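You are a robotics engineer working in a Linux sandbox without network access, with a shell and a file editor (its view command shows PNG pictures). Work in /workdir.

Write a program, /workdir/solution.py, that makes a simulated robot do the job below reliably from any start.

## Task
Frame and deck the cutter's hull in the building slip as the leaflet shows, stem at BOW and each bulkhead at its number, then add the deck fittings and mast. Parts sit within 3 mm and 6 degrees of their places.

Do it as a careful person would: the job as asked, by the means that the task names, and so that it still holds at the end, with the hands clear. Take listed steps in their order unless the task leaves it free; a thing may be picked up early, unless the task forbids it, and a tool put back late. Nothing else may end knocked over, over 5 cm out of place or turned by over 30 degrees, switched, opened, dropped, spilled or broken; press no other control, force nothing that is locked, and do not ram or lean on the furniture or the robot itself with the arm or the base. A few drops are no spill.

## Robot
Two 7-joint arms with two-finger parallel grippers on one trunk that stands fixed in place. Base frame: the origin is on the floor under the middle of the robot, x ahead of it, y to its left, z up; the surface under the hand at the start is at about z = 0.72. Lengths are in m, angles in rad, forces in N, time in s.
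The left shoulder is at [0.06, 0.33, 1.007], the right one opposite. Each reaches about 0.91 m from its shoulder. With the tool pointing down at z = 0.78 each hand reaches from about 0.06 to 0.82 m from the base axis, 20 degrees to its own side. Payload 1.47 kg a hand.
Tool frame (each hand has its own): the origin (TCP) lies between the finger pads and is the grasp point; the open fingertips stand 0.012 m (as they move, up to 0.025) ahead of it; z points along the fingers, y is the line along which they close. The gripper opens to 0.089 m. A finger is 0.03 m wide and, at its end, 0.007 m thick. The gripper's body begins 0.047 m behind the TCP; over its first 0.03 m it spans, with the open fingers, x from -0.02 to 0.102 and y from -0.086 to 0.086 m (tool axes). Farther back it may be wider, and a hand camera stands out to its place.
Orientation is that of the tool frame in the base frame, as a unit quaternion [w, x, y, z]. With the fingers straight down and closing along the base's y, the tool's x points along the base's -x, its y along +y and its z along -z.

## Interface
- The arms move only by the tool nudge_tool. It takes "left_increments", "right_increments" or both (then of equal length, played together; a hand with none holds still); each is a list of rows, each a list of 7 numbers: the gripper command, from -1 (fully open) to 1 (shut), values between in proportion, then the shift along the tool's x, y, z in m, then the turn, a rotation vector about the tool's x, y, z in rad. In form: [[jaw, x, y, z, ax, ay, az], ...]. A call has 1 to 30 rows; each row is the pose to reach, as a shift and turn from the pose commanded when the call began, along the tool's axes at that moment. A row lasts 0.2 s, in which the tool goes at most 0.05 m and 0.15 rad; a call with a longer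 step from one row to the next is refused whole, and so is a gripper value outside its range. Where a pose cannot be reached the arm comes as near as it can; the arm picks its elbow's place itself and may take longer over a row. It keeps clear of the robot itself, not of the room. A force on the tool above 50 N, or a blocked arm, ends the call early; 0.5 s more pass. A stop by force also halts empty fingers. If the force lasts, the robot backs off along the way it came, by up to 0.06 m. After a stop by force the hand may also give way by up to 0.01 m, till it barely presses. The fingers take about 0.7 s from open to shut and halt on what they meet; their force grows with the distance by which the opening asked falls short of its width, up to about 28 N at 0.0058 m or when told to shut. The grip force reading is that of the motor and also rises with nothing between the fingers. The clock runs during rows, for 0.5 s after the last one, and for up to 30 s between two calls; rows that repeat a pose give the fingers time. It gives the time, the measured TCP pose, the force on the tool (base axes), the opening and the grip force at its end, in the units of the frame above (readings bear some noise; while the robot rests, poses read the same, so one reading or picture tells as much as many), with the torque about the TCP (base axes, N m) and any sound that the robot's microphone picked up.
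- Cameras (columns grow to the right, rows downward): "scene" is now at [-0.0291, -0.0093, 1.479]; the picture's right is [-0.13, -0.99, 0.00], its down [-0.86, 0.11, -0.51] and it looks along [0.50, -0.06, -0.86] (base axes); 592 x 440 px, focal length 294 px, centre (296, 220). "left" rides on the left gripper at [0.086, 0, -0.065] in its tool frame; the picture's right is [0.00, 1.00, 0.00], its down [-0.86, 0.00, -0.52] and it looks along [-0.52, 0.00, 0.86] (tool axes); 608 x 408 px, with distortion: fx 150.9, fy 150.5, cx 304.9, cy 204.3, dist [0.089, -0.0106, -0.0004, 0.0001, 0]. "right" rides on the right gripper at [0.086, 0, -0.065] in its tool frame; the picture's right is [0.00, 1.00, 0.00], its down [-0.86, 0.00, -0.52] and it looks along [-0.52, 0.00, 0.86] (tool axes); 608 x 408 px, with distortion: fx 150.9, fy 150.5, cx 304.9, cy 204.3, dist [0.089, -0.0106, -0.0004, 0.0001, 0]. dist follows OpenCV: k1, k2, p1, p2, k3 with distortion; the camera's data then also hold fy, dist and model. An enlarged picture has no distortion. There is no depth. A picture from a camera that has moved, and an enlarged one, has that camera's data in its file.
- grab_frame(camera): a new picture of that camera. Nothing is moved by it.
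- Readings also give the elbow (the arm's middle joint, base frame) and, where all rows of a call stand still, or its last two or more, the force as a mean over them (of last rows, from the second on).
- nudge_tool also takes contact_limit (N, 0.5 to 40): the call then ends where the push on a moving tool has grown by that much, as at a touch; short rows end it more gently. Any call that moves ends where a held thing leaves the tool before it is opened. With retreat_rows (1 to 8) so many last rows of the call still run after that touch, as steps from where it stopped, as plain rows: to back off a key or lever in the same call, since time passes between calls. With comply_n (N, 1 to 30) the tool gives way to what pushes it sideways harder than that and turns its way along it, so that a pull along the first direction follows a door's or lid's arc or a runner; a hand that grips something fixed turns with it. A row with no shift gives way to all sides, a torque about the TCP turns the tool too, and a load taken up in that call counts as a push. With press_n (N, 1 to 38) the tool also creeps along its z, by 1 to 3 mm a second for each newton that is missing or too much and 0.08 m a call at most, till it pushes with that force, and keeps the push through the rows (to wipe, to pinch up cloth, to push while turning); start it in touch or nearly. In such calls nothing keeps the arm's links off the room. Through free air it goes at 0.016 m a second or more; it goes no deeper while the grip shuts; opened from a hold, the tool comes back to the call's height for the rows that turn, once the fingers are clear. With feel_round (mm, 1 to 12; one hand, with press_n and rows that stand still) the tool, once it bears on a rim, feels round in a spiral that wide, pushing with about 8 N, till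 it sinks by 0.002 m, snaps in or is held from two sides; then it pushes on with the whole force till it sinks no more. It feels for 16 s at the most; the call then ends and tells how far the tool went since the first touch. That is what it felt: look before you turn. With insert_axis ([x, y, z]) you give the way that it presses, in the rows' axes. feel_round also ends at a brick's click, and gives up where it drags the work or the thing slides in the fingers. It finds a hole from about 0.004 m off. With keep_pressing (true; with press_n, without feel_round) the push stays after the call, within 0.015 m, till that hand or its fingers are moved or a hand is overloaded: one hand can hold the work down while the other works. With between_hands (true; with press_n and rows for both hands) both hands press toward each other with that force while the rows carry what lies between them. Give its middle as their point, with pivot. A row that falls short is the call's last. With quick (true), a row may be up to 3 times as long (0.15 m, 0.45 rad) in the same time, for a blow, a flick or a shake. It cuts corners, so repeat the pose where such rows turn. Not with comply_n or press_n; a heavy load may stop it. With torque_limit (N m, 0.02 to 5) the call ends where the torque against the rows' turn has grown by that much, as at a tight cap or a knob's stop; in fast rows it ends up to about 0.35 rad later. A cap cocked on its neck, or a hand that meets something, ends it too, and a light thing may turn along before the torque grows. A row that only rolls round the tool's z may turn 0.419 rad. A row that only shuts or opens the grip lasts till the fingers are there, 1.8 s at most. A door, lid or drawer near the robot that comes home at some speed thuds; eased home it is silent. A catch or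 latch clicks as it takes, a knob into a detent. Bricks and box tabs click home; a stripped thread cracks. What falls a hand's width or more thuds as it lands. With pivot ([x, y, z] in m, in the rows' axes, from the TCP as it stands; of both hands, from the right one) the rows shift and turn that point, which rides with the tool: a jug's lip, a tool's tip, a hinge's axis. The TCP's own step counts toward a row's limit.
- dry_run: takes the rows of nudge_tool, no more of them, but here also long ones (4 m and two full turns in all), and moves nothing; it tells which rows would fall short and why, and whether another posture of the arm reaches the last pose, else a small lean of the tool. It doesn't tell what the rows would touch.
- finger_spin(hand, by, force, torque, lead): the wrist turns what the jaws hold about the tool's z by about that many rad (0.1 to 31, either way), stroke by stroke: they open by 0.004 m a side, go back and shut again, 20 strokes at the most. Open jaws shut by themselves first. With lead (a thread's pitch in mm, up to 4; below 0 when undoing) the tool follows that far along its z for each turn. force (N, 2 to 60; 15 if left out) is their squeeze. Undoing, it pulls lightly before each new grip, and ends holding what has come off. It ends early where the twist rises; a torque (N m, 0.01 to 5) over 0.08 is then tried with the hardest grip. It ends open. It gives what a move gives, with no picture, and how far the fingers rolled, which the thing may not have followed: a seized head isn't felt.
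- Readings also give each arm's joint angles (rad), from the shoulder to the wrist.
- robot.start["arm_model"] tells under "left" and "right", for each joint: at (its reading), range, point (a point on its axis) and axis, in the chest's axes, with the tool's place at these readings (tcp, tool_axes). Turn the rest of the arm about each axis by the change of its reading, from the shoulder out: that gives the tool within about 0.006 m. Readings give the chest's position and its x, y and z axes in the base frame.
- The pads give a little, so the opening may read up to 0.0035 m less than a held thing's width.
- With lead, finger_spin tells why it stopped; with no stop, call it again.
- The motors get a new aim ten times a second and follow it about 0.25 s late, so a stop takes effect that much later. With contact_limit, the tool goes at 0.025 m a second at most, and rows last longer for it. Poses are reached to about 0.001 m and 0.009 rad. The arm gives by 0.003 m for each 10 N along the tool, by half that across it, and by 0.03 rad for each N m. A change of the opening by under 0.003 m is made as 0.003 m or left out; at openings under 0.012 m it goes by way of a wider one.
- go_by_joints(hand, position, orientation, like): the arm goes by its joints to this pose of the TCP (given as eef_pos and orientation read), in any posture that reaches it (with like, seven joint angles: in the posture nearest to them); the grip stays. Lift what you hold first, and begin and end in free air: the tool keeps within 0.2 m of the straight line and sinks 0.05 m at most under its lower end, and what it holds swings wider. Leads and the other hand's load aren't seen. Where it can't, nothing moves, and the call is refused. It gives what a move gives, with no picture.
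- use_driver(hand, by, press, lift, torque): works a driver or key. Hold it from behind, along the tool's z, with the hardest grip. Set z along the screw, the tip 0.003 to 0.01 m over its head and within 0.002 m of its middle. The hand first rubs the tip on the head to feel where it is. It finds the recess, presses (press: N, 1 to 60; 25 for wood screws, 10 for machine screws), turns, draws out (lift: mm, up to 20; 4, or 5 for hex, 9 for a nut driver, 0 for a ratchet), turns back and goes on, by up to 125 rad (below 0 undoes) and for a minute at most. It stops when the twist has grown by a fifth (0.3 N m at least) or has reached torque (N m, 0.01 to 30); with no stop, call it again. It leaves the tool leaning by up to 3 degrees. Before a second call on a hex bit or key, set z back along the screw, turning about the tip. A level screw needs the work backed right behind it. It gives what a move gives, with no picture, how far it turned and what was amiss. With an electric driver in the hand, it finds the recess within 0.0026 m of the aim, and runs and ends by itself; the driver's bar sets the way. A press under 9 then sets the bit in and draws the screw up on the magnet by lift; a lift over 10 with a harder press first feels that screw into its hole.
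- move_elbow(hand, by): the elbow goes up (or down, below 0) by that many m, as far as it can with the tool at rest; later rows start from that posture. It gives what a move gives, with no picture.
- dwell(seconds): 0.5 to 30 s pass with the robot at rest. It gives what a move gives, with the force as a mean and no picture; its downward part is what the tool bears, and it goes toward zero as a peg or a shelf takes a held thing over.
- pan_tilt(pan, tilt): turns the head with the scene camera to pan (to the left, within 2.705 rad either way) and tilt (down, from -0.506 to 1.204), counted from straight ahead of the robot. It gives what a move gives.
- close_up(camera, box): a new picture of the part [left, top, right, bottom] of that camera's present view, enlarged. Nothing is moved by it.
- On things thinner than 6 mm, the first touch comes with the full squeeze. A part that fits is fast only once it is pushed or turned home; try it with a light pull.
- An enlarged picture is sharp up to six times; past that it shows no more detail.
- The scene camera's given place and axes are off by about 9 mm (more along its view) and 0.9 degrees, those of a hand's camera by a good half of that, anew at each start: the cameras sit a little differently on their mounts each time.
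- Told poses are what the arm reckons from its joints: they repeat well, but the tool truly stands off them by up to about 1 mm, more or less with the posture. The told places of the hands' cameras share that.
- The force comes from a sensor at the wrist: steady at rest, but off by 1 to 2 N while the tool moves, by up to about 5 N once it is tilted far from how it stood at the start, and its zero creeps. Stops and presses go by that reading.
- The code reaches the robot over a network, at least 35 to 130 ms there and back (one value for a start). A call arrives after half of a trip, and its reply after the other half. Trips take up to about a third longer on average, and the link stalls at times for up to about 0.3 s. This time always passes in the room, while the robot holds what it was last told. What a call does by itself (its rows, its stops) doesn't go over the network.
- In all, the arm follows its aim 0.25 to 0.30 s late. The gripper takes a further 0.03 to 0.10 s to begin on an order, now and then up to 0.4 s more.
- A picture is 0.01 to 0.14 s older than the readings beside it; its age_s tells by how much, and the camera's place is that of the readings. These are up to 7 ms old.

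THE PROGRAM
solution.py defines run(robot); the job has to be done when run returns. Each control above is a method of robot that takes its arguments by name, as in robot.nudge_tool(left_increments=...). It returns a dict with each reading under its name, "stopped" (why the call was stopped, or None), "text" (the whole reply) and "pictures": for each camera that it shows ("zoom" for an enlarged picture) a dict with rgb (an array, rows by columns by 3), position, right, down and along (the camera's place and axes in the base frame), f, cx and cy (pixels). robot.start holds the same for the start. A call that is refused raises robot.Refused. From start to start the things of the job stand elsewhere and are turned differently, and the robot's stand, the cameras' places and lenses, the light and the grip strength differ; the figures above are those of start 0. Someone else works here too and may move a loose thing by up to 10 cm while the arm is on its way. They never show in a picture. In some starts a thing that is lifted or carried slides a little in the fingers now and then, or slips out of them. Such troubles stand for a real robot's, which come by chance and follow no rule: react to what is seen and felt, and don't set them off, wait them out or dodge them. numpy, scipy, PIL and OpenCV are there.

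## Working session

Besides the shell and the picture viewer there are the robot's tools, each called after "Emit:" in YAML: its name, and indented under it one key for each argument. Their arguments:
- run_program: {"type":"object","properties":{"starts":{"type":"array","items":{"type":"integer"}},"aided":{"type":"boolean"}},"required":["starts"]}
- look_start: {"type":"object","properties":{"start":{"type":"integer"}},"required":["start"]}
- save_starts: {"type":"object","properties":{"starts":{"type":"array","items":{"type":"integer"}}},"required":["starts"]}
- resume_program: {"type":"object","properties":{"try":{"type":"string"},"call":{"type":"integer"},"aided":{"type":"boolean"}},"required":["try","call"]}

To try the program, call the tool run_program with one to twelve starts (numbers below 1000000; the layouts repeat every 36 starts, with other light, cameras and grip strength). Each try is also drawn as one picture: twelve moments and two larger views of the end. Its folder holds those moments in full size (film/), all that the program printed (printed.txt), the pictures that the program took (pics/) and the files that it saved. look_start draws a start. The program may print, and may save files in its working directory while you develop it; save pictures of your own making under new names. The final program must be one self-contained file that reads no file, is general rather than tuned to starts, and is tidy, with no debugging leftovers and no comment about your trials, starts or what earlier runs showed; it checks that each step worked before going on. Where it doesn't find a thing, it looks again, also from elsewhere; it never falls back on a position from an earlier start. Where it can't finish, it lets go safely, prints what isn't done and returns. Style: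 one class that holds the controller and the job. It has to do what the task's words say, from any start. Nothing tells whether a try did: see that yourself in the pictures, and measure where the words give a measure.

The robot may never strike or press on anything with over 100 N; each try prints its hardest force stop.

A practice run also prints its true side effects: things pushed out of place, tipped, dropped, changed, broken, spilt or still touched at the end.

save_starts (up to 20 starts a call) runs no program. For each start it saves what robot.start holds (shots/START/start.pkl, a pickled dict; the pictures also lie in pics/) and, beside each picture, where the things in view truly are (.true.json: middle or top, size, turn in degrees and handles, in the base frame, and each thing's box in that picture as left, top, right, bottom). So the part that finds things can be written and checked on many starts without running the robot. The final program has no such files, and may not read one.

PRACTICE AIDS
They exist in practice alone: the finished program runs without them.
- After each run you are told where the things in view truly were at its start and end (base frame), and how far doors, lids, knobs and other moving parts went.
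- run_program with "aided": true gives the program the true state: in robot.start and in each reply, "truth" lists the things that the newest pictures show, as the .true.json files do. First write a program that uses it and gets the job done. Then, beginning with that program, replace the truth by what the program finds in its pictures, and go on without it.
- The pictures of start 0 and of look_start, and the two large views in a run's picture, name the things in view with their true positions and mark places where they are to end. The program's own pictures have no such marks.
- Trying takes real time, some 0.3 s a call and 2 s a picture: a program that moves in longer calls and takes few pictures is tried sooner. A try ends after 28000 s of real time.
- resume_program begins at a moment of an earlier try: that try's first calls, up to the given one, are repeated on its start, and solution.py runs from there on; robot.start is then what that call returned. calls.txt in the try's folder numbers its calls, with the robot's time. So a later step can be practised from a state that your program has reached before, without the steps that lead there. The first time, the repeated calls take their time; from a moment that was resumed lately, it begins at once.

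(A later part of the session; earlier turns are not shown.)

```bash
cd /workdir; awk '/===== mast/{f=1} f' runs/032_start5/log.txt | grep -E "DROP|make_out|found|PLAN|DRAG|CHECK|BOARD|fit mast" | cut -c1-170 | head -30; python3 dev/show.py 032_start5 3 $(grep -m1 -B3 "NOPLAN mast" runs/032_start5/log.txt | grep "fit mast" | sed 's/.*v\[\([0-9, ]*\)\].*/\1/; s/,//g'); grep -n "def hunt" -A75 src/c_with_scan.py
```

```text
1477 2860.6 PLAN mast right [0.00 0.00 162.79 | 180.00 0.00 0.00] leans 1 0 cpu 2.9
1485 2875.0    fit mast v[290, 291] d [-1.62 3.16 0.19 | 1.24 0.67 1.70] sh 0.87/0.88 n 247 sd 0.08 0.06 0.08 0.03 0.03 2.27
1492 2888.9 DROP mast 10/11 [63.82 -0.14 96.27 | 0.17 0.19 90.04]
1503 2904.7 BOARD [0.00 0.00 0.00 | 0.00 0.00 0.00]  v294 cpu 4
1513 2926.1 make_out mast v[295, 296, 297] [449.17 -305.44 953.73 | -75.32 163.25 -1.00] tilt 179 sh 0.74/0.69 n 195 col 0.92 cpu 9
1524 2952.2 make_out mast v[298, 299, 300] [451.59 -307.19 947.32 | 90.22 -155.17 -1.91] tilt 179 sh 0.66/0.54 n 202 col 0.76 cpu 7
1524 2952.2    fit mast v[298, 299, 300] d [0.08 -0.12 0.09 | 0.00 0.06 4.24] sh 0.63/0.56 n 191 sd 0.06 0.06 0.72 0.05 0.05 2.61
1524 2952.2 found mast [451.66 -307.31 947.23 | -171.14 54.44 1.96]
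1524 2952.2 NOPLAN mast [65.88 1.33 202.57 | 159.39 82.32 -1.82]
1532 2982.2 DRAG mast [-28.  -8.   0.] lean 1 cpu 2
1543 2997.4 BOARD [0.18 -3.37 0.00 | 0.00 0.00 -0.18]  v303 cpu 5
1553 3018.9 make_out mast v[304, 305, 306] [432.56 -307.98 954.00 | 99.58 144.09 5.78] tilt 174 sh 0.70/0.59 n 217 col 0.87 cpu 9
1562 3043.1 make_out mast v[307, 308, 309] [434.35 -310.62 952.67 | 100.37 145.58 7.30] tilt 174 sh 0.62/0.58 n 261 col 0.70 cpu 7
1562 3043.1    fit mast v[307, 308, 309] d [2.01 1.92 3.54 | 1.28 -1.28 -0.34] sh 0.65/0.63 n 256 sd 0.07 0.06 0.42 0.04 0.05 2.56
1562 3043.1 found mast [435.74 -307.93 949.34 | -10.27 175.23 0.40]
1562 3043.1 NOPLAN mast [66.33 -11.01 204.68 | -132.35 117.46 5.17]
1570 3073.4 DRAG mast [30.  -0.2  0. ] lean 0 cpu 2
1581 3088.5 BOARD [-0.34 7.55 0.00 | 0.00 0.00 -0.04]  v312 cpu 4
1591 3109.2 make_out mast v[313, 314, 315] [464.32 -308.72 940.97 | 13.16 -175.22 -1.87] tilt 176 sh 0.80/0.81 n 150 col 0.92 cpu 8
1600 3133.0 make_out mast v[316, 317, 318] [463.53 -310.16 934.82 | 21.05 -175.04 -4.16] tilt 175 sh 0.68/0.58 n 132 col 0.78 cpu 7
1600 3133.0    fit mast v[316, 317, 318] d [0.02 0.15 1.20 | 0.06 0.02 1.92] sh 0.67/0.55 n 130 sd 0.04 0.08 1.71 0.10 0.05 2.47
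1609 3155.8 make_out mast v[319, 320, 321] [455.51 -305.04 820.95 | 3.17 3.19 49.74] tilt 4 sh 0.53/0.50 n 294 col 0.61 cpu 7
1609 3155.8    fit mast v[319, 320, 321] d [0.13 0.14 -0.17 | 0.12 -0.02 -0.08] sh 0.54/0.49 n 292 sd 0.19 0.16 0.12 0.07 0.08 2.59
1619 3180.6 make_out mast v[322, 323, 324] [668.78 -392.98 724.59 | -3.90 -26.75 -146.97] tilt 20 sh 0.47/0.17 n 189 col 0.11 cpu 7
1619 3180.6    fit mast v[322, 323, 324] d [0.73 -1.64 -0.46 | -0.33 -0.44 -1.87] sh 0.41/0.17 n 191 sd 0.17 0.31 0.11 0.13 0.07 2.37
1630 3204.8 make_out mast v[325, 326, 327] [469.92 -314.08 954.05 | 134.43 -116.39 -11.59] tilt 172 sh 0.68/0.58 n 108 col 0.88 cpu 7
1630 3204.8    fit mast v[325, 326, 327] d [-3.11 1.10 0.02 | 0.43 1.39 -2.12] sh 0.73/0.68 n 110 sd 0.19 0.10 0.16 0.05 0.09 2.39
1642 3230.1 make_out mast v[328, 329, 330] [450.51 -306.43 767.79 | 5.64 1.94 124.02] tilt 5 sh 0.73/0.72 n 301 col 0.89 cpu 7
1652 3253.2 make_out mast v[331, 332, 333] [450.72 -305.69 766.57 | 5.51 1.73 121.43] tilt 5 sh 0.70/0.65 n 276 col 0.94 cpu 8
1652 3253.2    fit mast v[331, 332, 333] d [-0.10 0.05 -0.00 | 0.02 0.03 -2.39] sh 0.70/0.64 n 276 sd 0.18 0.12 0.11 0.05 0.07 2.45
173:def hunt(views, shape, others, hints, spot, reach, draws=150000, keep=6):
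174-    """The poses within a reach of a spot at which some views best show a part that may lie anyhow and on anything.
175-    It may well be turned as in one of some hints."""
176-    random = np.random.default_rng(0)
177-    points, colours = signatures(shape)
178-    middle = shape.corners.mean(0)
179-    extremes = shape.corners[np.unique(np.argmax(ROUND_ABOUT @ shape.corners.T, 1))]
180-    faces = Rotation.create_group("O")
181-    props = np.vstack([apply(T, other.skin[::400]) for other, T in others])
182-    props = props[props[:, 2] > MAT + 0.02]
183-    radius = np.linalg.norm(extremes - middle, axis=1).max() + 0.01
184-    for view in views:
185-        view.novel, view.depths = novelty(view, others)
186-
187-    def rate(turns, places, count):
188-        centres = places + turns @ middle
189-        astray = np.linalg.norm(centres[:, :2] - np.clip(centres[:, :2], spot - reach, spot + reach), axis=1)
190-        support = np.max((cdist(centres[:, :2], props[:, :2]) < radius) * props[:, 2], 1, initial=MAT + 0.02)
191-        lowest = places[:, 2] + (turns[:, 2] @ extremes.T).min(1)
192-        unfounded = np.abs(lowest - np.clip(lowest, TABLE - 0.002, support))
193-        return evidence(views, shape, turns, places, count) - 5 * astray - 30 * unfounded
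194-
195-    found = []
196-    for view in views * (draws // len(views) // 10000 + 1):
197-        flat = Rotation.from_rotvec(np.outer(random.uniform(0, 7, 5000), UP)) * faces[random.integers(24, size=5000)]
198-        near = Rotation.from_matrix(np.resize([T[:3, :3] for T in hints] or [np.eye(3)], (1500, 3, 3)))
199-        turns = Rotation.concatenate([flat, near, Rotation.random(3500, random)])
200-        turns = (turns * Rotation.from_rotvec(random.normal(size=(10000, 3)) * random.uniform(0, 0.2, (10000, 1))))
201-        turns = turns.as_matrix()
202-        side = np.argmax(turns[:, 2] @ ROUND_ABOUT.T, 1)
203-        pick = random.integers(points.shape[2], size=len(turns))
204-        anchors = np.einsum("nij,nj->ni", turns, points[side, 0, pick])
205-        pixels = np.zeros((len(turns), 2))
206-        for colour in np.unique(colours):
207-            odds = cv2.blur(view.novel[colour], (5, 5)).ravel().astype(float) ** 2 + 1e-9
208-            rows = colours[side, 0, pick] == colour
209-            drawn = random.choice(len(odds), rows.sum(), p=odds / odds.sum())
210-            pixels[rows] = np.transpose(np.divmod(drawn, view.novel.shape[2])[::-1])
211-        rays = np.c_[(pixels - view.centre) / view.f, np.ones(len(pixels))] @ view.camera[:3, :3].T
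212-        heights = MAT + np.maximum(random.uniform(-0.07, 0.09, len(turns)), 0) - (turns[:, 2] @ extremes.T).min(1)
213-        eye = view.camera[:3, 3]
214-        places = eye + rays * ((heights + anchors[:, 2] - eye[2]) / np.minimum(rays[:, 2], -0.1))[:, None] - anchors
215-        good = np.argsort(-rate(turns, places, 14))[:150]
216-        found.append((turns[good], places[good]))
217-    turns, places = (np.concatenate(rows) for rows in zip(*found))
218-    apart = np.clip(np.max(reach) / 10, 0.012, 0.03)
219-    for step, most in ((12, 60), (10, 50), (8, 40), (6, 30), (5, 25), (4, 20), (3, 15), (2, 12), (1.5, 12), (0, keep)):
220-        order, leaders = np.argsort(-rate(turns, places, 40 if step > 5 else 100)), []
221-        corners = extremes @ turns.transpose(0, 2, 1) + places[:, None]
222-        while len(order) and len(leaders) < most:
223-            leaders.append(order[0])
224-            order = order[np.linalg.norm(corners[order] - corners[order[0]], axis=2).mean(1) > apart]
225-        copies = np.repeat(leaders, 100 if step else 1)
226-        jitter = random.normal(size=(len(copies), 6)) * random.random((len(copies), 6)) * loosely(shape, step)
227-        jitter[::100] = 0
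228-        centres = places[copies] + turns[copies] @ middle + jitter[:, :3] * MM
229-        turns = turns[copies] @ Rotation.from_rotvec(jitter[:, 3:] * DEG).as_matrix()
230-        places = centres - turns @ middle
231-    return [pose(place, rotation) for place, rotation in zip(places, turns)]
232-
233-
234-def colouring(views, shape, T, others):
235-    """How well the pictures have a model's colours where it would show."""
236-    index = np.flatnonzero(shape.hues >= 0)
237-    index = np.random.default_rng(0).choice(index, 600)
238-    points, agreement = apply(T, shape.skin[index]), [np.zeros(5)]
239-    for view in views:
240-        pixels = project(view, points)[0]
241-        shown = in_picture(view, pixels, 0) & ~hidden(points, view.camera[:3, 3], [(shape, T), *others, *view.fingers])
242-        column, row = np.round(pixels[shown]).astype(int).T
243-        agreement.append(view.maps[shape.hues[index[shown]], row, column])
244-    return np.concatenate(agreement).mean()
245-
246-
247-def beam_match(views, shape, T):
248-    """How sharply the red top edge of a frame ends where its model's does."""
```

View /workdir/pics/m.png

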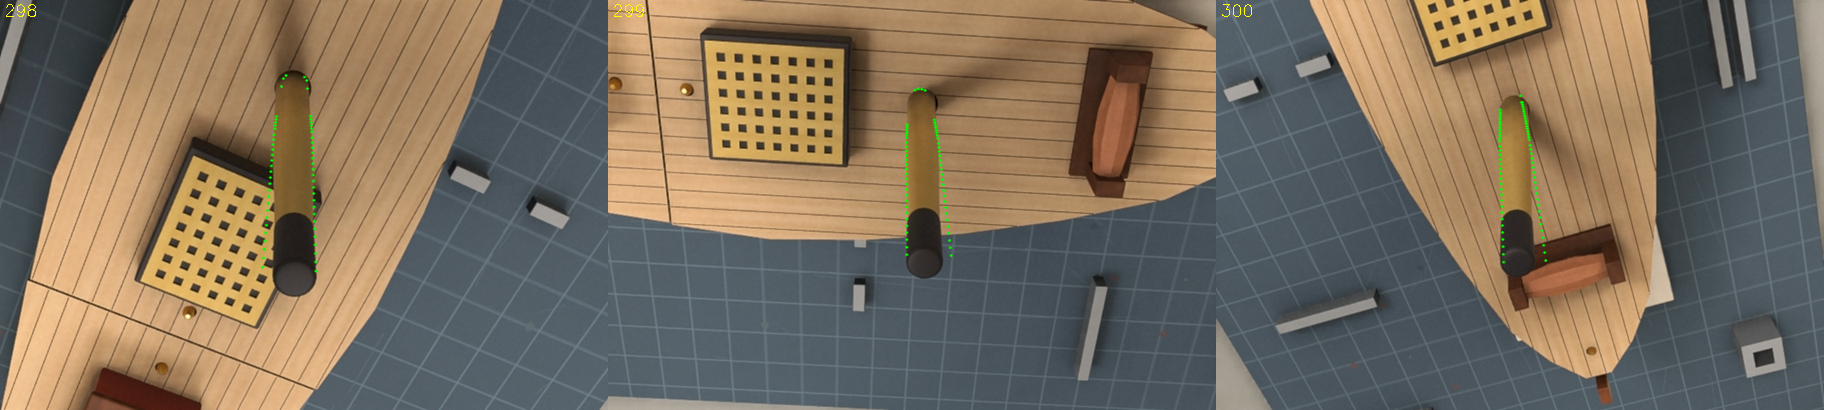

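```bash
cd /workdir && cat mk.sh && wc -l src/* && cat src/d_arm.py
```

```text
#!/bin/bash
cd /workdir; cat src/[a-z]_*.py "$@" > solution.py; python3 -c "import ast;ast.parse(open('solution.py').read())"
   232 src/a_geom.py
   504 src/b_kit.py
   213 src/c_vision.py
   260 src/c_with_scan.py
   210 src/d_arm.py
   235 src/e_job.py
   140 src/f_plan.py
   296 src/g_hand.py
  2090 total


# ---------------------------------------------------------------- the controller

class Setback(Exception):
    """A step did not work."""


class Shipwright:
    """Drives the robot and builds the hull."""

    def __init__(self, robot):
        self.robot = robot
        self.state = robot.start
        self.aim = {hand: self.tool(hand) for hand in SHOULDERS}
        self.opening = {hand: OPEN for hand in SHOULDERS}
        self.correction = {hand: np.eye(4) for hand in SHOULDERS}
        self.lens = {hand: robot.grab_frame(camera=hand)["pictures"][hand] for hand in SHOULDERS}
        self.mat = {}
        self.parked = set()
        self.busy = None
        self.load = None
        self.slip = new_part("slip", slip_model(), (0, 0, 0), None, [], rest=16)
        self.steps = leaflet(self.slip)
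        self.parts = [part for step in self.steps for part in step]

    # ------------------------------------------------------------ moving

    def tool(self, hand):
        w, x, y, z = self.state[hand + "_orientation"]
        return pose(self.state[hand + "_eef_pos"], Rotation.from_quat([x, y, z, w]).as_matrix())

    def width(self, hand):
        return self.state[hand + "_gripper_width"]

    def force(self, hand):
        return np.array(self.state[hand + "_contact_force"])

    def follow(self, hand, path, **options):
        """Take a tool through poses, a row each. Tells whether it got to the last one."""
        jaw = float(np.clip(1 - 2 * self.opening[hand] / OPEN, -1, 1))
        for first in range(0, len(path), 28):
            part = path[first:first + 28]
            rows = [[jaw, *row] for row in increments(self.aim[hand], part)]
            for rows, more in ((rows, options), ([[jaw, 0, 0, 0, 0, 0, 0]] * 4, {})):
                self.state = self.robot.nudge_tool(**{hand + "_increments": rows}, **more)
                distance, angle = gap(self.tool(hand), part[-1])
                there = not self.state["stopped"] and distance < 0.008 and angle < 0.06
                if there or self.state["stopped"]:
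                    break
            self.aim[hand] = part[-1] if there else self.tool(hand)
            self.watch_load()
            if not there:
                return False
        return True

    def watch_load(self):
        """Keep track of the part in the hand."""
        if self.load:
            load, width = self.load, self.width(self.load.hand)
            load.part.pose = self.tool(load.hand) @ load.held
            if width < 0.002:
                self.load = None
                raise Setback(f"the {load.part.name} slipped from the fingers")
            if abs(width - load.width) > 0.003:
                load.width = width
                raise Setback(f"the {load.part.name} turned in the fingers")

    def move(self, hand, *goals, step=0.04, **options):
        path = [self.aim[hand]]
        for goal in goals:
            path += line(hand, path[-1], goal, step)
        return self.follow(hand, path[1:], **options)

    def settle(self, hand):
        """Let a tool in free air come to rest, and trim it onto its aim."""
        goal = self.aim[hand]
        for _ in range(3):
            self.follow(hand, [goal] * 2)
            miss = to_vector(inv(goal) @ self.tool(hand))
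            if np.linalg.norm(miss[:3]) < 0.0008 and np.linalg.norm(miss[3:]) < 0.006:
                self.aim[hand] = goal @ from_vector(miss / 3)
                break
            self.aim[hand] = goal @ from_vector(miss * 0.8)

    def grip(self, hand, opening):
        self.opening[hand] = opening
        self.follow(hand, [self.aim[hand]] * 2)

    def open_up(self, hand):
        """Have the fingers open wide, after rising to where there is room for that."""
        if self.opening[hand] != OPEN:
            T = roomy(self.aim[hand], self.cloud())
            if T is not self.aim[hand]:
                self.move(hand, T, step=0.01)
            self.opening[hand] = OPEN

    def reset_posture(self, hand, goal):
        """Go by the joints to a pose, into the posture with the elbow up."""
        x, y, z, w = Rotation.from_matrix(goal[:3, :3]).as_quat()
        with suppress(self.robot.Refused):
            self.state = self.robot.go_by_joints(hand=hand, position=goal[:3, 3].tolist(), orientation=[w, x, y, z],
                                                 like=elbow_up(hand, goal).tolist())
            self.aim[hand] = goal if gap(goal, self.tool(hand))[0] < 0.008 else self.tool(hand)

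    def winding(self, hand):
        """How far the shoulder and the upper arm have twisted from the posture with the elbow up."""
        return np.abs(self.state[hand + "_joint angles"] - elbow_up(hand, self.aim[hand]))[[0, 2]].max()

    def cloud(self, *without):
        """Points on all the things whose places are known, on the stands, and on the leaflet behind the slip."""
        if self.slip.pose is None:
            return np.zeros((1, 3))
        things = [apply(T, shape.skin[::3]) for shape, T in self.bodies(*without)]
        stands = [apply(part.stood, block) for part in self.parts if part.stood is not None for block in part.stand]
        return np.vstack([*things, *stands, apply(self.slip.pose, EASEL)])

    def bodies(self, *without):
        return [(part.shape, part.pose) for part in [self.slip, *self.parts]
                if part.pose is not None and not any(part is other for other in without)]

    def park(self, hand):
        if hand not in self.parked:
            self.travel(hand, parking(hand), alone=False)
            if self.winding(hand) > 0.7:
                self.reset_posture(hand, parking(hand))
            self.parked.add(hand)

    def can_reach(self, hand, *goals):
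        """Whether the robot itself reckons that a hand gets down to a pose, and on to some more."""
        path = [*line(hand, self.aim[hand], within_reach(hand, raised(goals[0], 0.1)), 0.1, 0.4),
                raised(goals[0], 0.04), *goals]
        rows = [[0.0, *row] for row in increments(self.aim[hand], path)]
        return "every row is in reach" in self.robot.dry_run(**{hand + "_increments": rows})["text"]

    def clear_for(self, hand):
        """Have the other hand make way for one."""
        self.park(OTHER[hand])
        self.busy = hand

    def travel(self, hand, goal, alone=True):
        """Take a hand to a pose over whatever stands between; to be alone, it has the other one make way."""
        if alone:
            self.clear_for(hand)
        self.parked.discard(hand)
        cloud = self.cloud(*([self.load.part] if self.load and self.load.hand == hand else []))
        for attempt in range(3):
            ends = (self.aim[hand], goal)
            for height in np.arange(max(T[2, 3] for T in ends), CEILING + 0.1, 0.015):
                over = [within_reach(hand, raised(T, height - T[2, 3])) if height > T[2, 3] + 0.03
                        else raised(T, height - T[2, 3]) for T in ends]
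                if all(self.passes(hand, T, cloud) for T in line(hand, *over, step=0.025)):
                    break
            path = [*line(hand, ends[0], over[0]), *line(hand, *over), *line(hand, over[1], goal, step=0.015)]
            if self.follow(hand, path):
                return self.settle(hand)
            if attempt < 2:
                self.untangle(hand, goal if attempt == 0 else parking(hand))
        raise Setback(f"the {hand} hand cannot get where it should")

    def untangle(self, hand, goal):
        """Raise an arm that has got stuck, and bring it anew to high over a pose."""
        here, there = (within_reach(hand, raised(T, CEILING - T[2, 3])) for T in (self.aim[hand], goal))
        self.move(hand, raised(self.aim[hand], 0.05), here)
        self.reset_posture(hand, there)

    def passes(self, hand, T, cloud):
        """Whether a hand at a pose is well clear of a cloud, with its load, which may have sagged."""
        if room(T, self.opening[hand], cloud) < 0.01:
            return False
        if not self.load or self.load.hand != hand:
            return True
        corners = apply(T @ self.load.held, self.load.part.shape.corners)
        low, high = corners.min(0) - (0.02, 0.02, 0.01 + sag(self.load)), corners.max(0) + (0.02, 0.02, 1)
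        return not np.all((cloud > low) & (cloud < high), 1).any()

    def clear_over(self, hand, T):
        """The lowest pose over a tool pose at which a hand and its load are well clear of everything."""
        cloud = self.cloud(self.load.part)
        while not self.passes(hand, T, cloud):
            T = raised(T, 0.01)
        return T

    def creep(self, hand, goal, limit, step=0.002):
        """Go slowly to a pose until a touch. Gives the distance that is left."""
        self.move(hand, goal, step=step, contact_limit=limit)
        return gap(self.tool(hand), goal)[0]

    # ------------------------------------------------------------ looking

    def picture(self, hand, points, margin=0.006):
        """An enlarged picture of a hand's camera that takes in some points."""
        lens = self.lens[hand]
        local = apply(inv(self.tool(hand) @ MOUNT @ self.correction[hand]), points)
        local = local[local[:, 2] > 0.02] if local[:, 2].max() > 0.02 else UP[None]
        flat = local[:, :2] / local[:, 2:]
        flat = np.clip(np.r_[flat - margin / local[:, 2:], flat + margin / local[:, 2:]], (-1.7, -1.2), (1.7, 1.2))
        low, high = flat.min(0), flat.max(0)
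        middle, half = (low + high) / 2, np.maximum((high - low) / 2, (0.3, 0.2))
        half = max(half / (1, 0.67)) * np.array([1, 0.67])
        middle = np.clip(middle, np.minimum(half - (1.7, 1.2), 0), np.maximum((1.7, 1.2) - half, 0))
        rim = middle + half * np.array([(-1, 0), (1, 0), (0, -1), (0, 1)])
        square = np.sum(rim ** 2, 1, keepdims=True)
        pixels = rim * (1 + lens["dist"][0] * square + lens["dist"][1] * square ** 2) * lens["f"]
        pixels = np.clip(pixels + (lens["cx"], lens["cy"]), 0, lens["rgb"].shape[1::-1])
        window = [int(round(value)) for value in (*pixels.min(0), *pixels.max(0))]
        zoom = self.robot.close_up(camera=hand, box=window)["pictures"]["zoom"]
        view = make_view(zoom, self.tool(hand), self.correction[hand])
        view.fingers = [(hand_model(self.width(each)), self.tool(each)) for each in SHOULDERS]
        return view
```

```bash
cd /workdir && cat src/e_job.py
```

```text
    def look_down(self, hand, spots, size=0.2):
        """Pictures of the table below a hand's camera at some spots, with their colour maps."""
        views, frame = [], [(a * size, b * size, 0.3) for a in (-0.6, 0.95) for b in (-1, 1)]
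        self.open_up(hand)
        for x, y in spots:
            T = pointing_down((x, y, MAT + 0.3), 0)
            with suppress(Setback):
                self.travel(hand, within_reach(hand, T))
            views.append(self.picture(hand, apply(T, frame)))
        self.mat[hand] = mat_tint(views)
        for view in views:
            view.maps = colour_maps(view, self.mat[hand])
        return views

    def look_round(self, hand, spot, azimuths, points):
        """Pictures of some points from above a spot, with the camera toward each of the azimuths."""
        views = []
        self.open_up(hand)
        for azimuth in azimuths:
            with suppress(Setback):
                self.travel(hand, roomy(within_reach(hand, pointing_down(spot, azimuth)), self.cloud()))
            views.append(self.picture(hand, points))
        return views

    def look_twice(self, hand, T, points):
        """Two pictures from over a tool pose, the first with the wrist turned aside."""
        views = self.look_round(hand, T[:3, 3], [azimuth_of(T) - np.copysign(1.1, wrist_turn(hand, T))], points)
        self.travel(hand, roomy(T, self.cloud()))
        return views + [self.picture(hand, points)]

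    def nearest_hand(self, spot):
        return min(SHOULDERS, key=lambda hand: np.linalg.norm(spot - SHOULDERS[hand]) - 0.08 * (hand == self.busy))

    def refit(self, part, views, doubt, guess=None, **more):
        return fit(views, part.shape, part.pose if guess is None else guess, doubt, self.bodies(part), **more)

    # ------------------------------------------------------------ getting ready

    def prepare(self):
        for hand in SHOULDERS:
            self.move(hand, raised(self.aim[hand], CEILING - self.aim[hand][2, 3]))
            self.reset_posture(hand, parking(hand))
            self.parked.add(hand)
        self.find_slip()
        for hand in ("right", "left"):
            self.calibrate(hand)
        self.survey()

    def find_slip(self):
        """Find the slip, and which end of it is the bow: that one stands out farther past the rails."""
        slip, ends = self.slip, (np.eye(4), shift(0.016) @ turn(z=np.pi))
        for spot in ((0.53, -0.14), (0.42, -0.05), (0.6, -0.25), (0.42, -0.3), (0.6, 0.0)):
            T = scan(self.look_down("right", [spot], 0.33), slip.shape, np.eye(4), MAT + slip.rest, 150000)[0][1]
            view = self.picture("right", apply(T, slip.shape.corners), 0.04)
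            for doubt in ((8, 5, 8, 1.2, 0.9, 0.9), (4, 2, 4, 1, 0.5, 0.5)):
                found = best([self.refit(slip, [view], doubt, T @ end) for end in ends])
                T = found.pose
            if found.share > 0.7:
                slip.pose, slip.sure = pose(T[:3, 3]) @ turn(z=yaw_of(T)), True
                return
        raise Setback("the slip was not found")

    def calibrate(self, hand):
        """Find how a hand's camera sits on its mount, from pictures of the slip from all round."""
        slip, views = self.slip, []
        for height, azimuth, lean in ((0.19, -1.7, 0.45), (0.11, -1.7, 0), (0.19, -0.8, -0.15), (0.19, 0, 0.45),
                                      (0.19, 0.8, -0.15), (0.11, 1.7, 0), (0.19, 1.7, 0.45)):
            spot = apply(slip.pose, (0, 0, height))
            self.travel(hand, within_reach(hand, pointing_down(spot, heading(hand, spot) + azimuth) @ turn(y=lean)))
            views.append(self.picture(hand, apply(slip.pose, slip.shape.corners), 0.02))
        self.move(hand, raised(self.aim[hand], 0.09))
        for doubt in ((8, 8, 8, 1.2, 1.2, 1.2), (3, 3, 3, 0.5, 0.5, 0.5), (1, 1, 1, 0.4, 0.3, 0.3)):
            fits = [self.refit(slip, [view], doubt) for view in views]
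            self.correction[hand], slip.pose = solve_mount(views, fits)
            for view in views:
                view.camera = view.tool @ MOUNT @ self.correction[hand]

    def overview(self):
        """Pictures of the whole work area."""
        views = []
        for hand, inner, outer in (("left", 0.1, 0.33), ("right", -0.12, -0.36)):
            spots = [(-0.02, inner), (-0.02, outer), (-0.2, outer), (-0.2, inner)]
            views += self.look_down(hand, self.slip.pose[:2, 3] + spots)
        return views

    def survey(self):
        """Find the parts, the plainest first, each among what the ones before have left."""
        views = self.overview()
        order = ["keel", "deck", "stringer", "mast", "frame", "fitting"]
        parts = sorted(self.parts, key=lambda part: (order.index(part.kind), -len(part.shape.skin)))
        for part in 2 * parts:
            if not part.sure and part.kind != "fitting":
                self.recognise(part, views)
        for part in parts:
            for guess in [] if part.sure else self.sightings(part, views, attitudes(part)):
                if not part.sure:
                    self.examine(part, guess)
            with suppress(Setback):
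                if not part.sure:
                    self.find(part)
                if part.stand and tilt_of(part.pose) < 0.2 and abs(part.pose[2, 3] - MAT - part.rest) < 0.006:
                    part.stood = pose((*part.pose[:2, 3], MAT)) @ turn(z=yaw_of(part.pose))

    def mask(self, views, *without):
        """Take the parts whose places are known out of the colour maps of some views."""
        for view in views:
            for shape, T in self.bodies(*without):
                if not any(T is done for done in view.masked):
                    blank(view, shape, T)
                    view.masked.append(T)

    def mat_area(self):
        """The least and greatest x and y of the slip and of the parts that were found on their stands."""
        points = np.vstack([apply(self.slip.pose, self.slip.shape.corners)]
                           + [apply(part.stood, part.shape.corners) for part in self.parts if part.stood is not None])
        return points[:, :2].min(0), points[:, :2].max(0)

    def sightings(self, part, views, ways):
        """The likeliest few places at which some views show a part that rests in one of some ways."""
        self.mask(views, part)
        found = []
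        for attitude, height in ways:
            for likely, T in scan(views, part.shape, attitude, MAT + height):
                astray = outside(T[:3, 3], self.mat_area()) * (not part.stand)
                found.append((likely - 0.1 * tilt_of(T) - 3 * max(0, astray - 0.06), T))
        return distinct([T for _, T in sorted(found, key=lambda hit: -hit[0])], 0.025)[:6 if part.kind == "mast" else 4]

    def settle_on(self, part, T):
        """Note where a part is. Of the poses that look alike, the one nearest to its last or to the kit's counts."""
        like = part.haunts[-1] if part.haunts else self.slip.pose @ turn(z=0.7)
        part.pose, part.sure = nearest_twin(part, T, like), True

    def recognise(self, part, views):
        """Find a part on its stand in wide views; for a frame, any of those that are still missing."""
        guesses = self.sightings(part, views, attitudes(part)[:1])
        if part.kind != "frame":
            found = best([self.refit(part, views, (5, 3, 2, 1, 1, 1), T @ way)
                          for T in guesses for way in look_alikes(part)], merit)
            if merit(found) > 0.72:
                self.settle_on(part, found.pose)
            return
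        for T in guesses:
            near = [view for view in views if in_picture(view, project(view, T[:3, 3])[0], -40)]
            fits = [(frame, self.refit(frame, near, (2, 7, 0.7, 0.7, 0.7, 1.5), T))
                    for frame in self.kin(part) if not frame.sure]
            for frame, found in sorted(fits, key=lambda pair: -pair[1].share):
                if found.share > 0.62 and beam_match(near, frame.shape, found.pose) > 0.28:
                    self.settle_on(frame, found.pose)
                    break

    def kin(self, part):
        """The parts not yet fitted that could be taken for one."""
        return [other for other in self.parts if other is part or other.kind == part.kind == "frame" and not other.done]

    def look_over(self, points, height):
        """Three pictures of some points and what is near them, from at least a height over them."""
        spot = np.r_[(points.min(0) + points.max(0))[:2] / 2, points[:, 2].max() + height]
        hand = self.nearest_hand(spot)
        views = self.look_round(hand, spot, heading(hand, spot) + np.array([-1.2, 0, 1.2]), points)
        for view in views:
            view.maps = colour_maps(view, self.mat[hand])
        return views

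    def make_out(self, part, views, guesses, middle, reach):
        """Fits of a part that may lie anyhow within a reach of a middle in some views, the best first."""
        others = self.bodies(part)
        guesses = [*guesses, *hunt(views, part.shape, others, guesses, middle[:2], reach)]
        fits = [self.refit(part, views, loosely(part.shape, 4), T @ way) for T in guesses for way in look_alikes(part)]
        for found in fits:
            found.colouring = colouring(views, part.shape, found.pose, others)
        return sorted(fits, key=lambda found: -merit(found) - 0.4 * found.colouring)

    def examine(self, part, guess):
        """Look closely at where a part may be, and note it, or its kin, if it is there."""
        corners = apply(guess, part.shape.corners)
        views = self.look_over(widened(corners, 0.02), max(0.085, 0.5 * np.ptp(corners, axis=0).max()))
        first = self.make_out(part, views, [guess], corners.mean(0), 0.025)[0]
        owner, found = max(((other, self.refit(other, views, loosely(other.shape, 2), first.pose))
                            for other in self.kin(part)), key=lambda pair: merit(pair[1]) - 0.06 * pair[0].sure)
        if merit(found) > 0.62 and first.colouring > 0.35:
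            self.settle_on(owner, found.pose)
            if part.haunts:
                self.review(owner, views)

    def review(self, part, views):
        """A part that has moved may have knocked others: see which are still in place in some views of it."""
        for other in self.parts:
            if other.sure and not other.done and other is not part:
                found = self.refit(other, views, loosely(other.shape, 1.5))
                if found.count > 40:
                    other.sure = found.share > 0.62
                    other.pose = found.pose if other.sure else other.pose

    def find(self, part):
        """Make sure of where a part is, looking ever more widely."""
        if part.pose is not None:
            part.haunts.append(part.pose)
        part.pose = None
        for reach in (0.12, 0.25, None) if part.haunts else (None, None):
            if reach:
                corners = apply(part.haunts[-1], part.shape.corners) * (1, 1, 0) + MAT * UP
                views, middle = self.look_over(widened(corners, reach), 0.15 + reach / 2), corners.mean(0)
            else:
                views, (low, high) = self.overview(), self.mat_area()
                middle, reach = (low + high) / 2, (high - low) / 2 + 0.08
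            fits = self.make_out(part, views, part.haunts[-2:], middle, reach)
            guesses = distinct([found.pose for found in fits if merit(found) > 0.3], 0.03)[:3]
            for guess in guesses + self.sightings(part, views, attitudes(part))[:2]:
                self.examine(part, guess)
                if part.sure:
                    return
        raise Setback(f"the {part.name} was not found")

    def follow_slip(self):
        """See whether the slip has been shifted, and if so, whether the mat and all that is on it have gone along."""
        slip, doubt = self.slip, (7, 7, 0.5, 0.2, 0.2, 1.5)
        members = [slip] + [part for part in self.parts if part.done]
        shape = joined([(member.shape, member.place[:3, 3]) for member in members])
        views = self.look_over(apply(slip.pose, shape.corners), 0.2)
        found = fit(views, shape, slip.pose, doubt)
        if found.share < 0.65:
            found = best([fit(views, shape, shift(x, y) @ slip.pose, doubt)
                          for x, y in product(np.arange(-0.075, 0.08, 0.025), repeat=2)])
        motion = pose((*found.pose[:2, 3], slip.pose[2, 3])) @ turn(z=yaw_of(found.pose)) @ inv(slip.pose)
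        if found.share > 0.65 and sway(shape, to_vector(inv(slip.pose) @ motion @ slip.pose)[:, None]) > 0.002:
            for member in members:
                member.pose = motion @ member.pose
            stayed, went = (sum(merit(self.refit(part, views, loosely(part.shape, 0.7), way @ part.pose))
                                for part in self.parts if part.sure and not part.done) for way in (np.eye(4), motion))
            for part in self.parts if went > stayed else []:
                part.stood = None if part.stood is None else motion @ part.stood
                if part.pose is not None and not part.done:
                    part.pose = motion @ part.pose
        slip.sure = True
```

```bash
cd /workdir && cat src/f_plan.py
```

```text
    # ------------------------------------------------------------ planning

    def berths(self, part):
        """The poses in which a part may end, reckoned from the part that it goes onto."""
        twins = part.twins if part.kind in ("fitting", "mast") else part.twins[:1]
        return [inv(part.base.place) @ part.place @ twin for twin in twins]

    def costs(self, part, T, rise, firm=False):
        """What it costs each hand (rows) to have a part at a pose by each of its holds (columns), or its firm ones."""
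        corners, cloud = apply(T, part.shape.corners), self.cloud(part)
        floor = np.clip(corners[:, 2].min(), TABLE, MAT)
        near, far = (cloud[np.all((cloud > corners.min(0) - reach) & (cloud < corners.max(0) + reach), 1)]
                     for reach in (0.02, 0.25))
        costs = np.full((2, len(part.holds)), np.inf)
        for k, hold in enumerate(part.holds):
            tool = T @ hold.pose
            lowest = lowest_of_hand(tool, hold.opening)
            usable = hold.firm >= firm and tool[2, 2] < -0.45 and lowest > floor + 0.001
            if usable and room(tool, hold.opening, near) > 0:
                away, free = way_in(tool, hold.opening, far)
                if free and (away is backed_off or not firm):
                    costs[:, k] = [strain(hand, tool, rise) + 500 * (0.004 - free) + 1.5 * (lowest < MAT + 0.0005)
                                   for hand in SHOULDERS]
        return costs

    def routes(self, part):
        """Ways to bring a part to a berth, each as the hands and holds in turn, with the berth.
        Those in which it changes hands come last."""
        hands, holds, berths = list(SHOULDERS), part.holds, self.berths(part)
        own, tips = np.array([hold.cost for hold in holds]), np.vstack([hold.tips for hold in holds])
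        for failed in part.setbacks:
            nearness = np.exp(-cdist(tips, failed.tips).min(1) / 0.008)
            own += nearness.reshape(-1, 2).mean(1) + [hold is failed for hold in holds]
        picks = self.costs(part, part.pose, part.lift) + own + [[0.2 * (hand != self.busy)] for hand in hands]
        puts = np.array([self.costs(part, part.base.pose @ berth, part.entry + 0.01, True) for berth in berths])
        homes, puts = puts.argmin(0), puts.min(0)

        def route(*grips):
            return [(hands[side], holds[k]) for side, k in grips], berths[homes[grips[-1]]]

        def partner(hold, costs):
            others = (k for k, in cheapest(costs) if hold.pose[:3, 2] @ holds[k].pose[:3, 2] < 0.55)
            return next((k for k in islice(others, 40) if go_together(hold, holds[k])), None)

        for grip in cheapest(picks + puts, 12):
            yield route(grip)
        puts, relays = puts + own, []
        for side, k in cheapest(puts)[:120]:
            first = partner(holds[k], picks[1 - side])
            if first is not None:
                relays.append((picks[1 - side, first] + puts[side, k], (1 - side, first), (side, k)))
        for _, *grips in sorted(relays):
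            yield route(*grips)
        relays = []
        for (k,), side in product(cheapest(own)[:200], (0, 1)):
            first, last = partner(holds[k], picks[side]), partner(holds[k], puts[side])
            if first is not None and last is not None:
                cost = picks[side, first] + own[k] + puts[side, last]
                relays.append((cost, (side, first), (1 - side, k), (side, last)))
        for _, *grips in sorted(relays):
            yield route(*grips)

    def plan(self, part):
        """The easiest route for a part whose ends the robot itself reckons to be in reach, if there is one."""
        beyond = []
        for grips, berth in self.routes(part):
            (taker, first), (putter, last) = grips[0], grips[-1]
            ends = [(putter, part.base.pose @ berth @ last.pose), (taker, part.pose @ first.pose)]
            if not any(hand == other and np.all(np.array(gap(T, P)) < (0.02, 0.1))
                       for hand, T in ends for other, P in beyond):
                for hand, T in ends:
                    self.clear_for(hand)
                    if not self.can_reach(hand, T):
                        beyond.append((hand, T))
                        break
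                else:
                    return grips, berth
        return [], None

    def ways_out(self, part):
        """Level shifts that bring a part into the open without running into much, the best first."""
        points = self.cloud(part)
        things, ground = KDTree(points), KDTree(points[:, :2])
        skin, area, ways = apply(part.pose, part.shape.skin[::10]) + 0.003 * UP, self.mat_area(), []
        in_vain = [direction for start, direction in part.drags if gap(start, part.pose)[0] < 0.015]
        for azimuth in np.arange(0, 360, 15) * DEG:
            snags = 0.3 * sum(direction @ turn(z=azimuth)[:3, 0] > 0.8 for direction in in_vain)
            for distance in np.arange(0.01, 0.16, 0.01):
                step = distance * turn(z=azimuth)[:3, 0]
                snags += np.mean(things.query(skin + step, distance_upper_bound=0.002)[0] < 1)
                middle = skin.mean(0) + step
                if distance > 0.025 and outside(middle, area) <= max(0.02, outside(skin.mean(0), area)):
                    openness = min(ground.query(middle[:2])[0], 0.1)
                    ways.append((snags + 2 * outside(middle, area) + 0.1 * distance - openness, tuple(step)))
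        ways = distinct([pose(step) for _, step in sorted(ways)], 0.025)[:10]
        return sorted(ways, key=lambda way: self.costs(part, way @ part.pose, part.lift).min() > 30)

    def presses(self, part, way):
        """The hands and tool poses in which shut fingertips can draw a part by a shift, the easiest first."""
        skin, cloud, presses = apply(part.pose, part.shape.skin), self.cloud(part), []
        cloud = cloud[np.linalg.norm(cloud - skin.mean(0), axis=1) < 0.35]
        for spot in [skin.mean(0), *skin[::len(skin) // 12]]:
            top = skin[np.linalg.norm((skin - spot)[:, :2], axis=1) < 0.008, 2].max(initial=0)
            for hand, azimuth, lean in product(SHOULDERS, range(0, 360, 30), range(-45, 46, 15)):
                T = pointing_down((*spot[:2], top), azimuth * DEG) @ turn(y=lean * DEG)
                T = T @ shift(x=0.012 * np.sign(lean), z=-fingertip(0))
                if top:
                    cost = strain(hand, T) + strain(hand, way @ T) + 60 * np.linalg.norm((spot - skin.mean(0))[:2])
                    presses.append((cost, len(presses), hand, T))
        for cost, _, hand, T in sorted(presses):
            path = line(hand, T, way @ T, 0.02) + [withdrawn(P, back) for P in (T, way @ T) for back in (0, 0.04, 0.08)]
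            if cost < 30 and lowest_of_hand(T, 0) > TABLE and all(room(P, 0, cloud) > 0.002 for P in path):
                yield hand, T

    def meet(self, hand, hold):
        """Bring the load to a pose low over the mat at which a hand can take it over by a hold."""
        self.clear_for(self.load.hand)
        load, cloud = self.load, self.cloud(self.load.part)
        grips = {load.hand: (inv(load.held), load.hold.opening), hand: (hold.pose, hold.opening)}
        left, right = (grips[side][0] for side in SHOULDERS)
        across, down = right[:3, 2] - left[:3, 2], right[:3, 2] + left[:3, 2] + 0.01 * left[:3, 0]
        level = Rotation.align_vectors([(0, 1, 0), -UP], unit(np.array([across, down])), [np.inf, 1])[0]
        level = pose(rotation=level.as_matrix()) @ pose(-(left + right)[:3, 3] / 2)
        spot = pose((self.slip.pose[0, 3] - 0.09, self.slip.pose[1, 3] / 3, MAT + 0.14))
        meetings = [spot @ turn(z=yaw) @ turn(x=tip) @ turn(y=roll * DEG) @ level
                    for yaw in (0, -0.35, 0.35) for tip in (0, -0.3, 0.3) for roll in range(0, 360, 20)]
        costs = np.array([sum(strain(side, T @ tool) for side, (tool, _) in grips.items()) for T in meetings])
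        for k, in cheapest(costs)[:12]:
            T = raised(meetings[k], -0.08)
            while (not self.passes(load.hand, T @ inv(load.held), cloud)
                   or apply(T, load.part.shape.corners)[:, 2].min() < MAT + 0.04
                   or any(room(T @ tool, OPEN, cloud) < 0.02 or lowest_of_hand(T @ tool, opening) < MAT + 0.04
                          for tool, opening in grips.values())):
                T = raised(T, 0.01)
            if self.can_reach(load.hand, T @ inv(load.held)):
                self.travel(load.hand, T @ inv(load.held))
                if self.can_reach(hand, withdrawn(T @ hold.pose, 0.075), T @ hold.pose):
                    return
        raise Setback(f"the hands cannot meet with the {load.part.name}")
```

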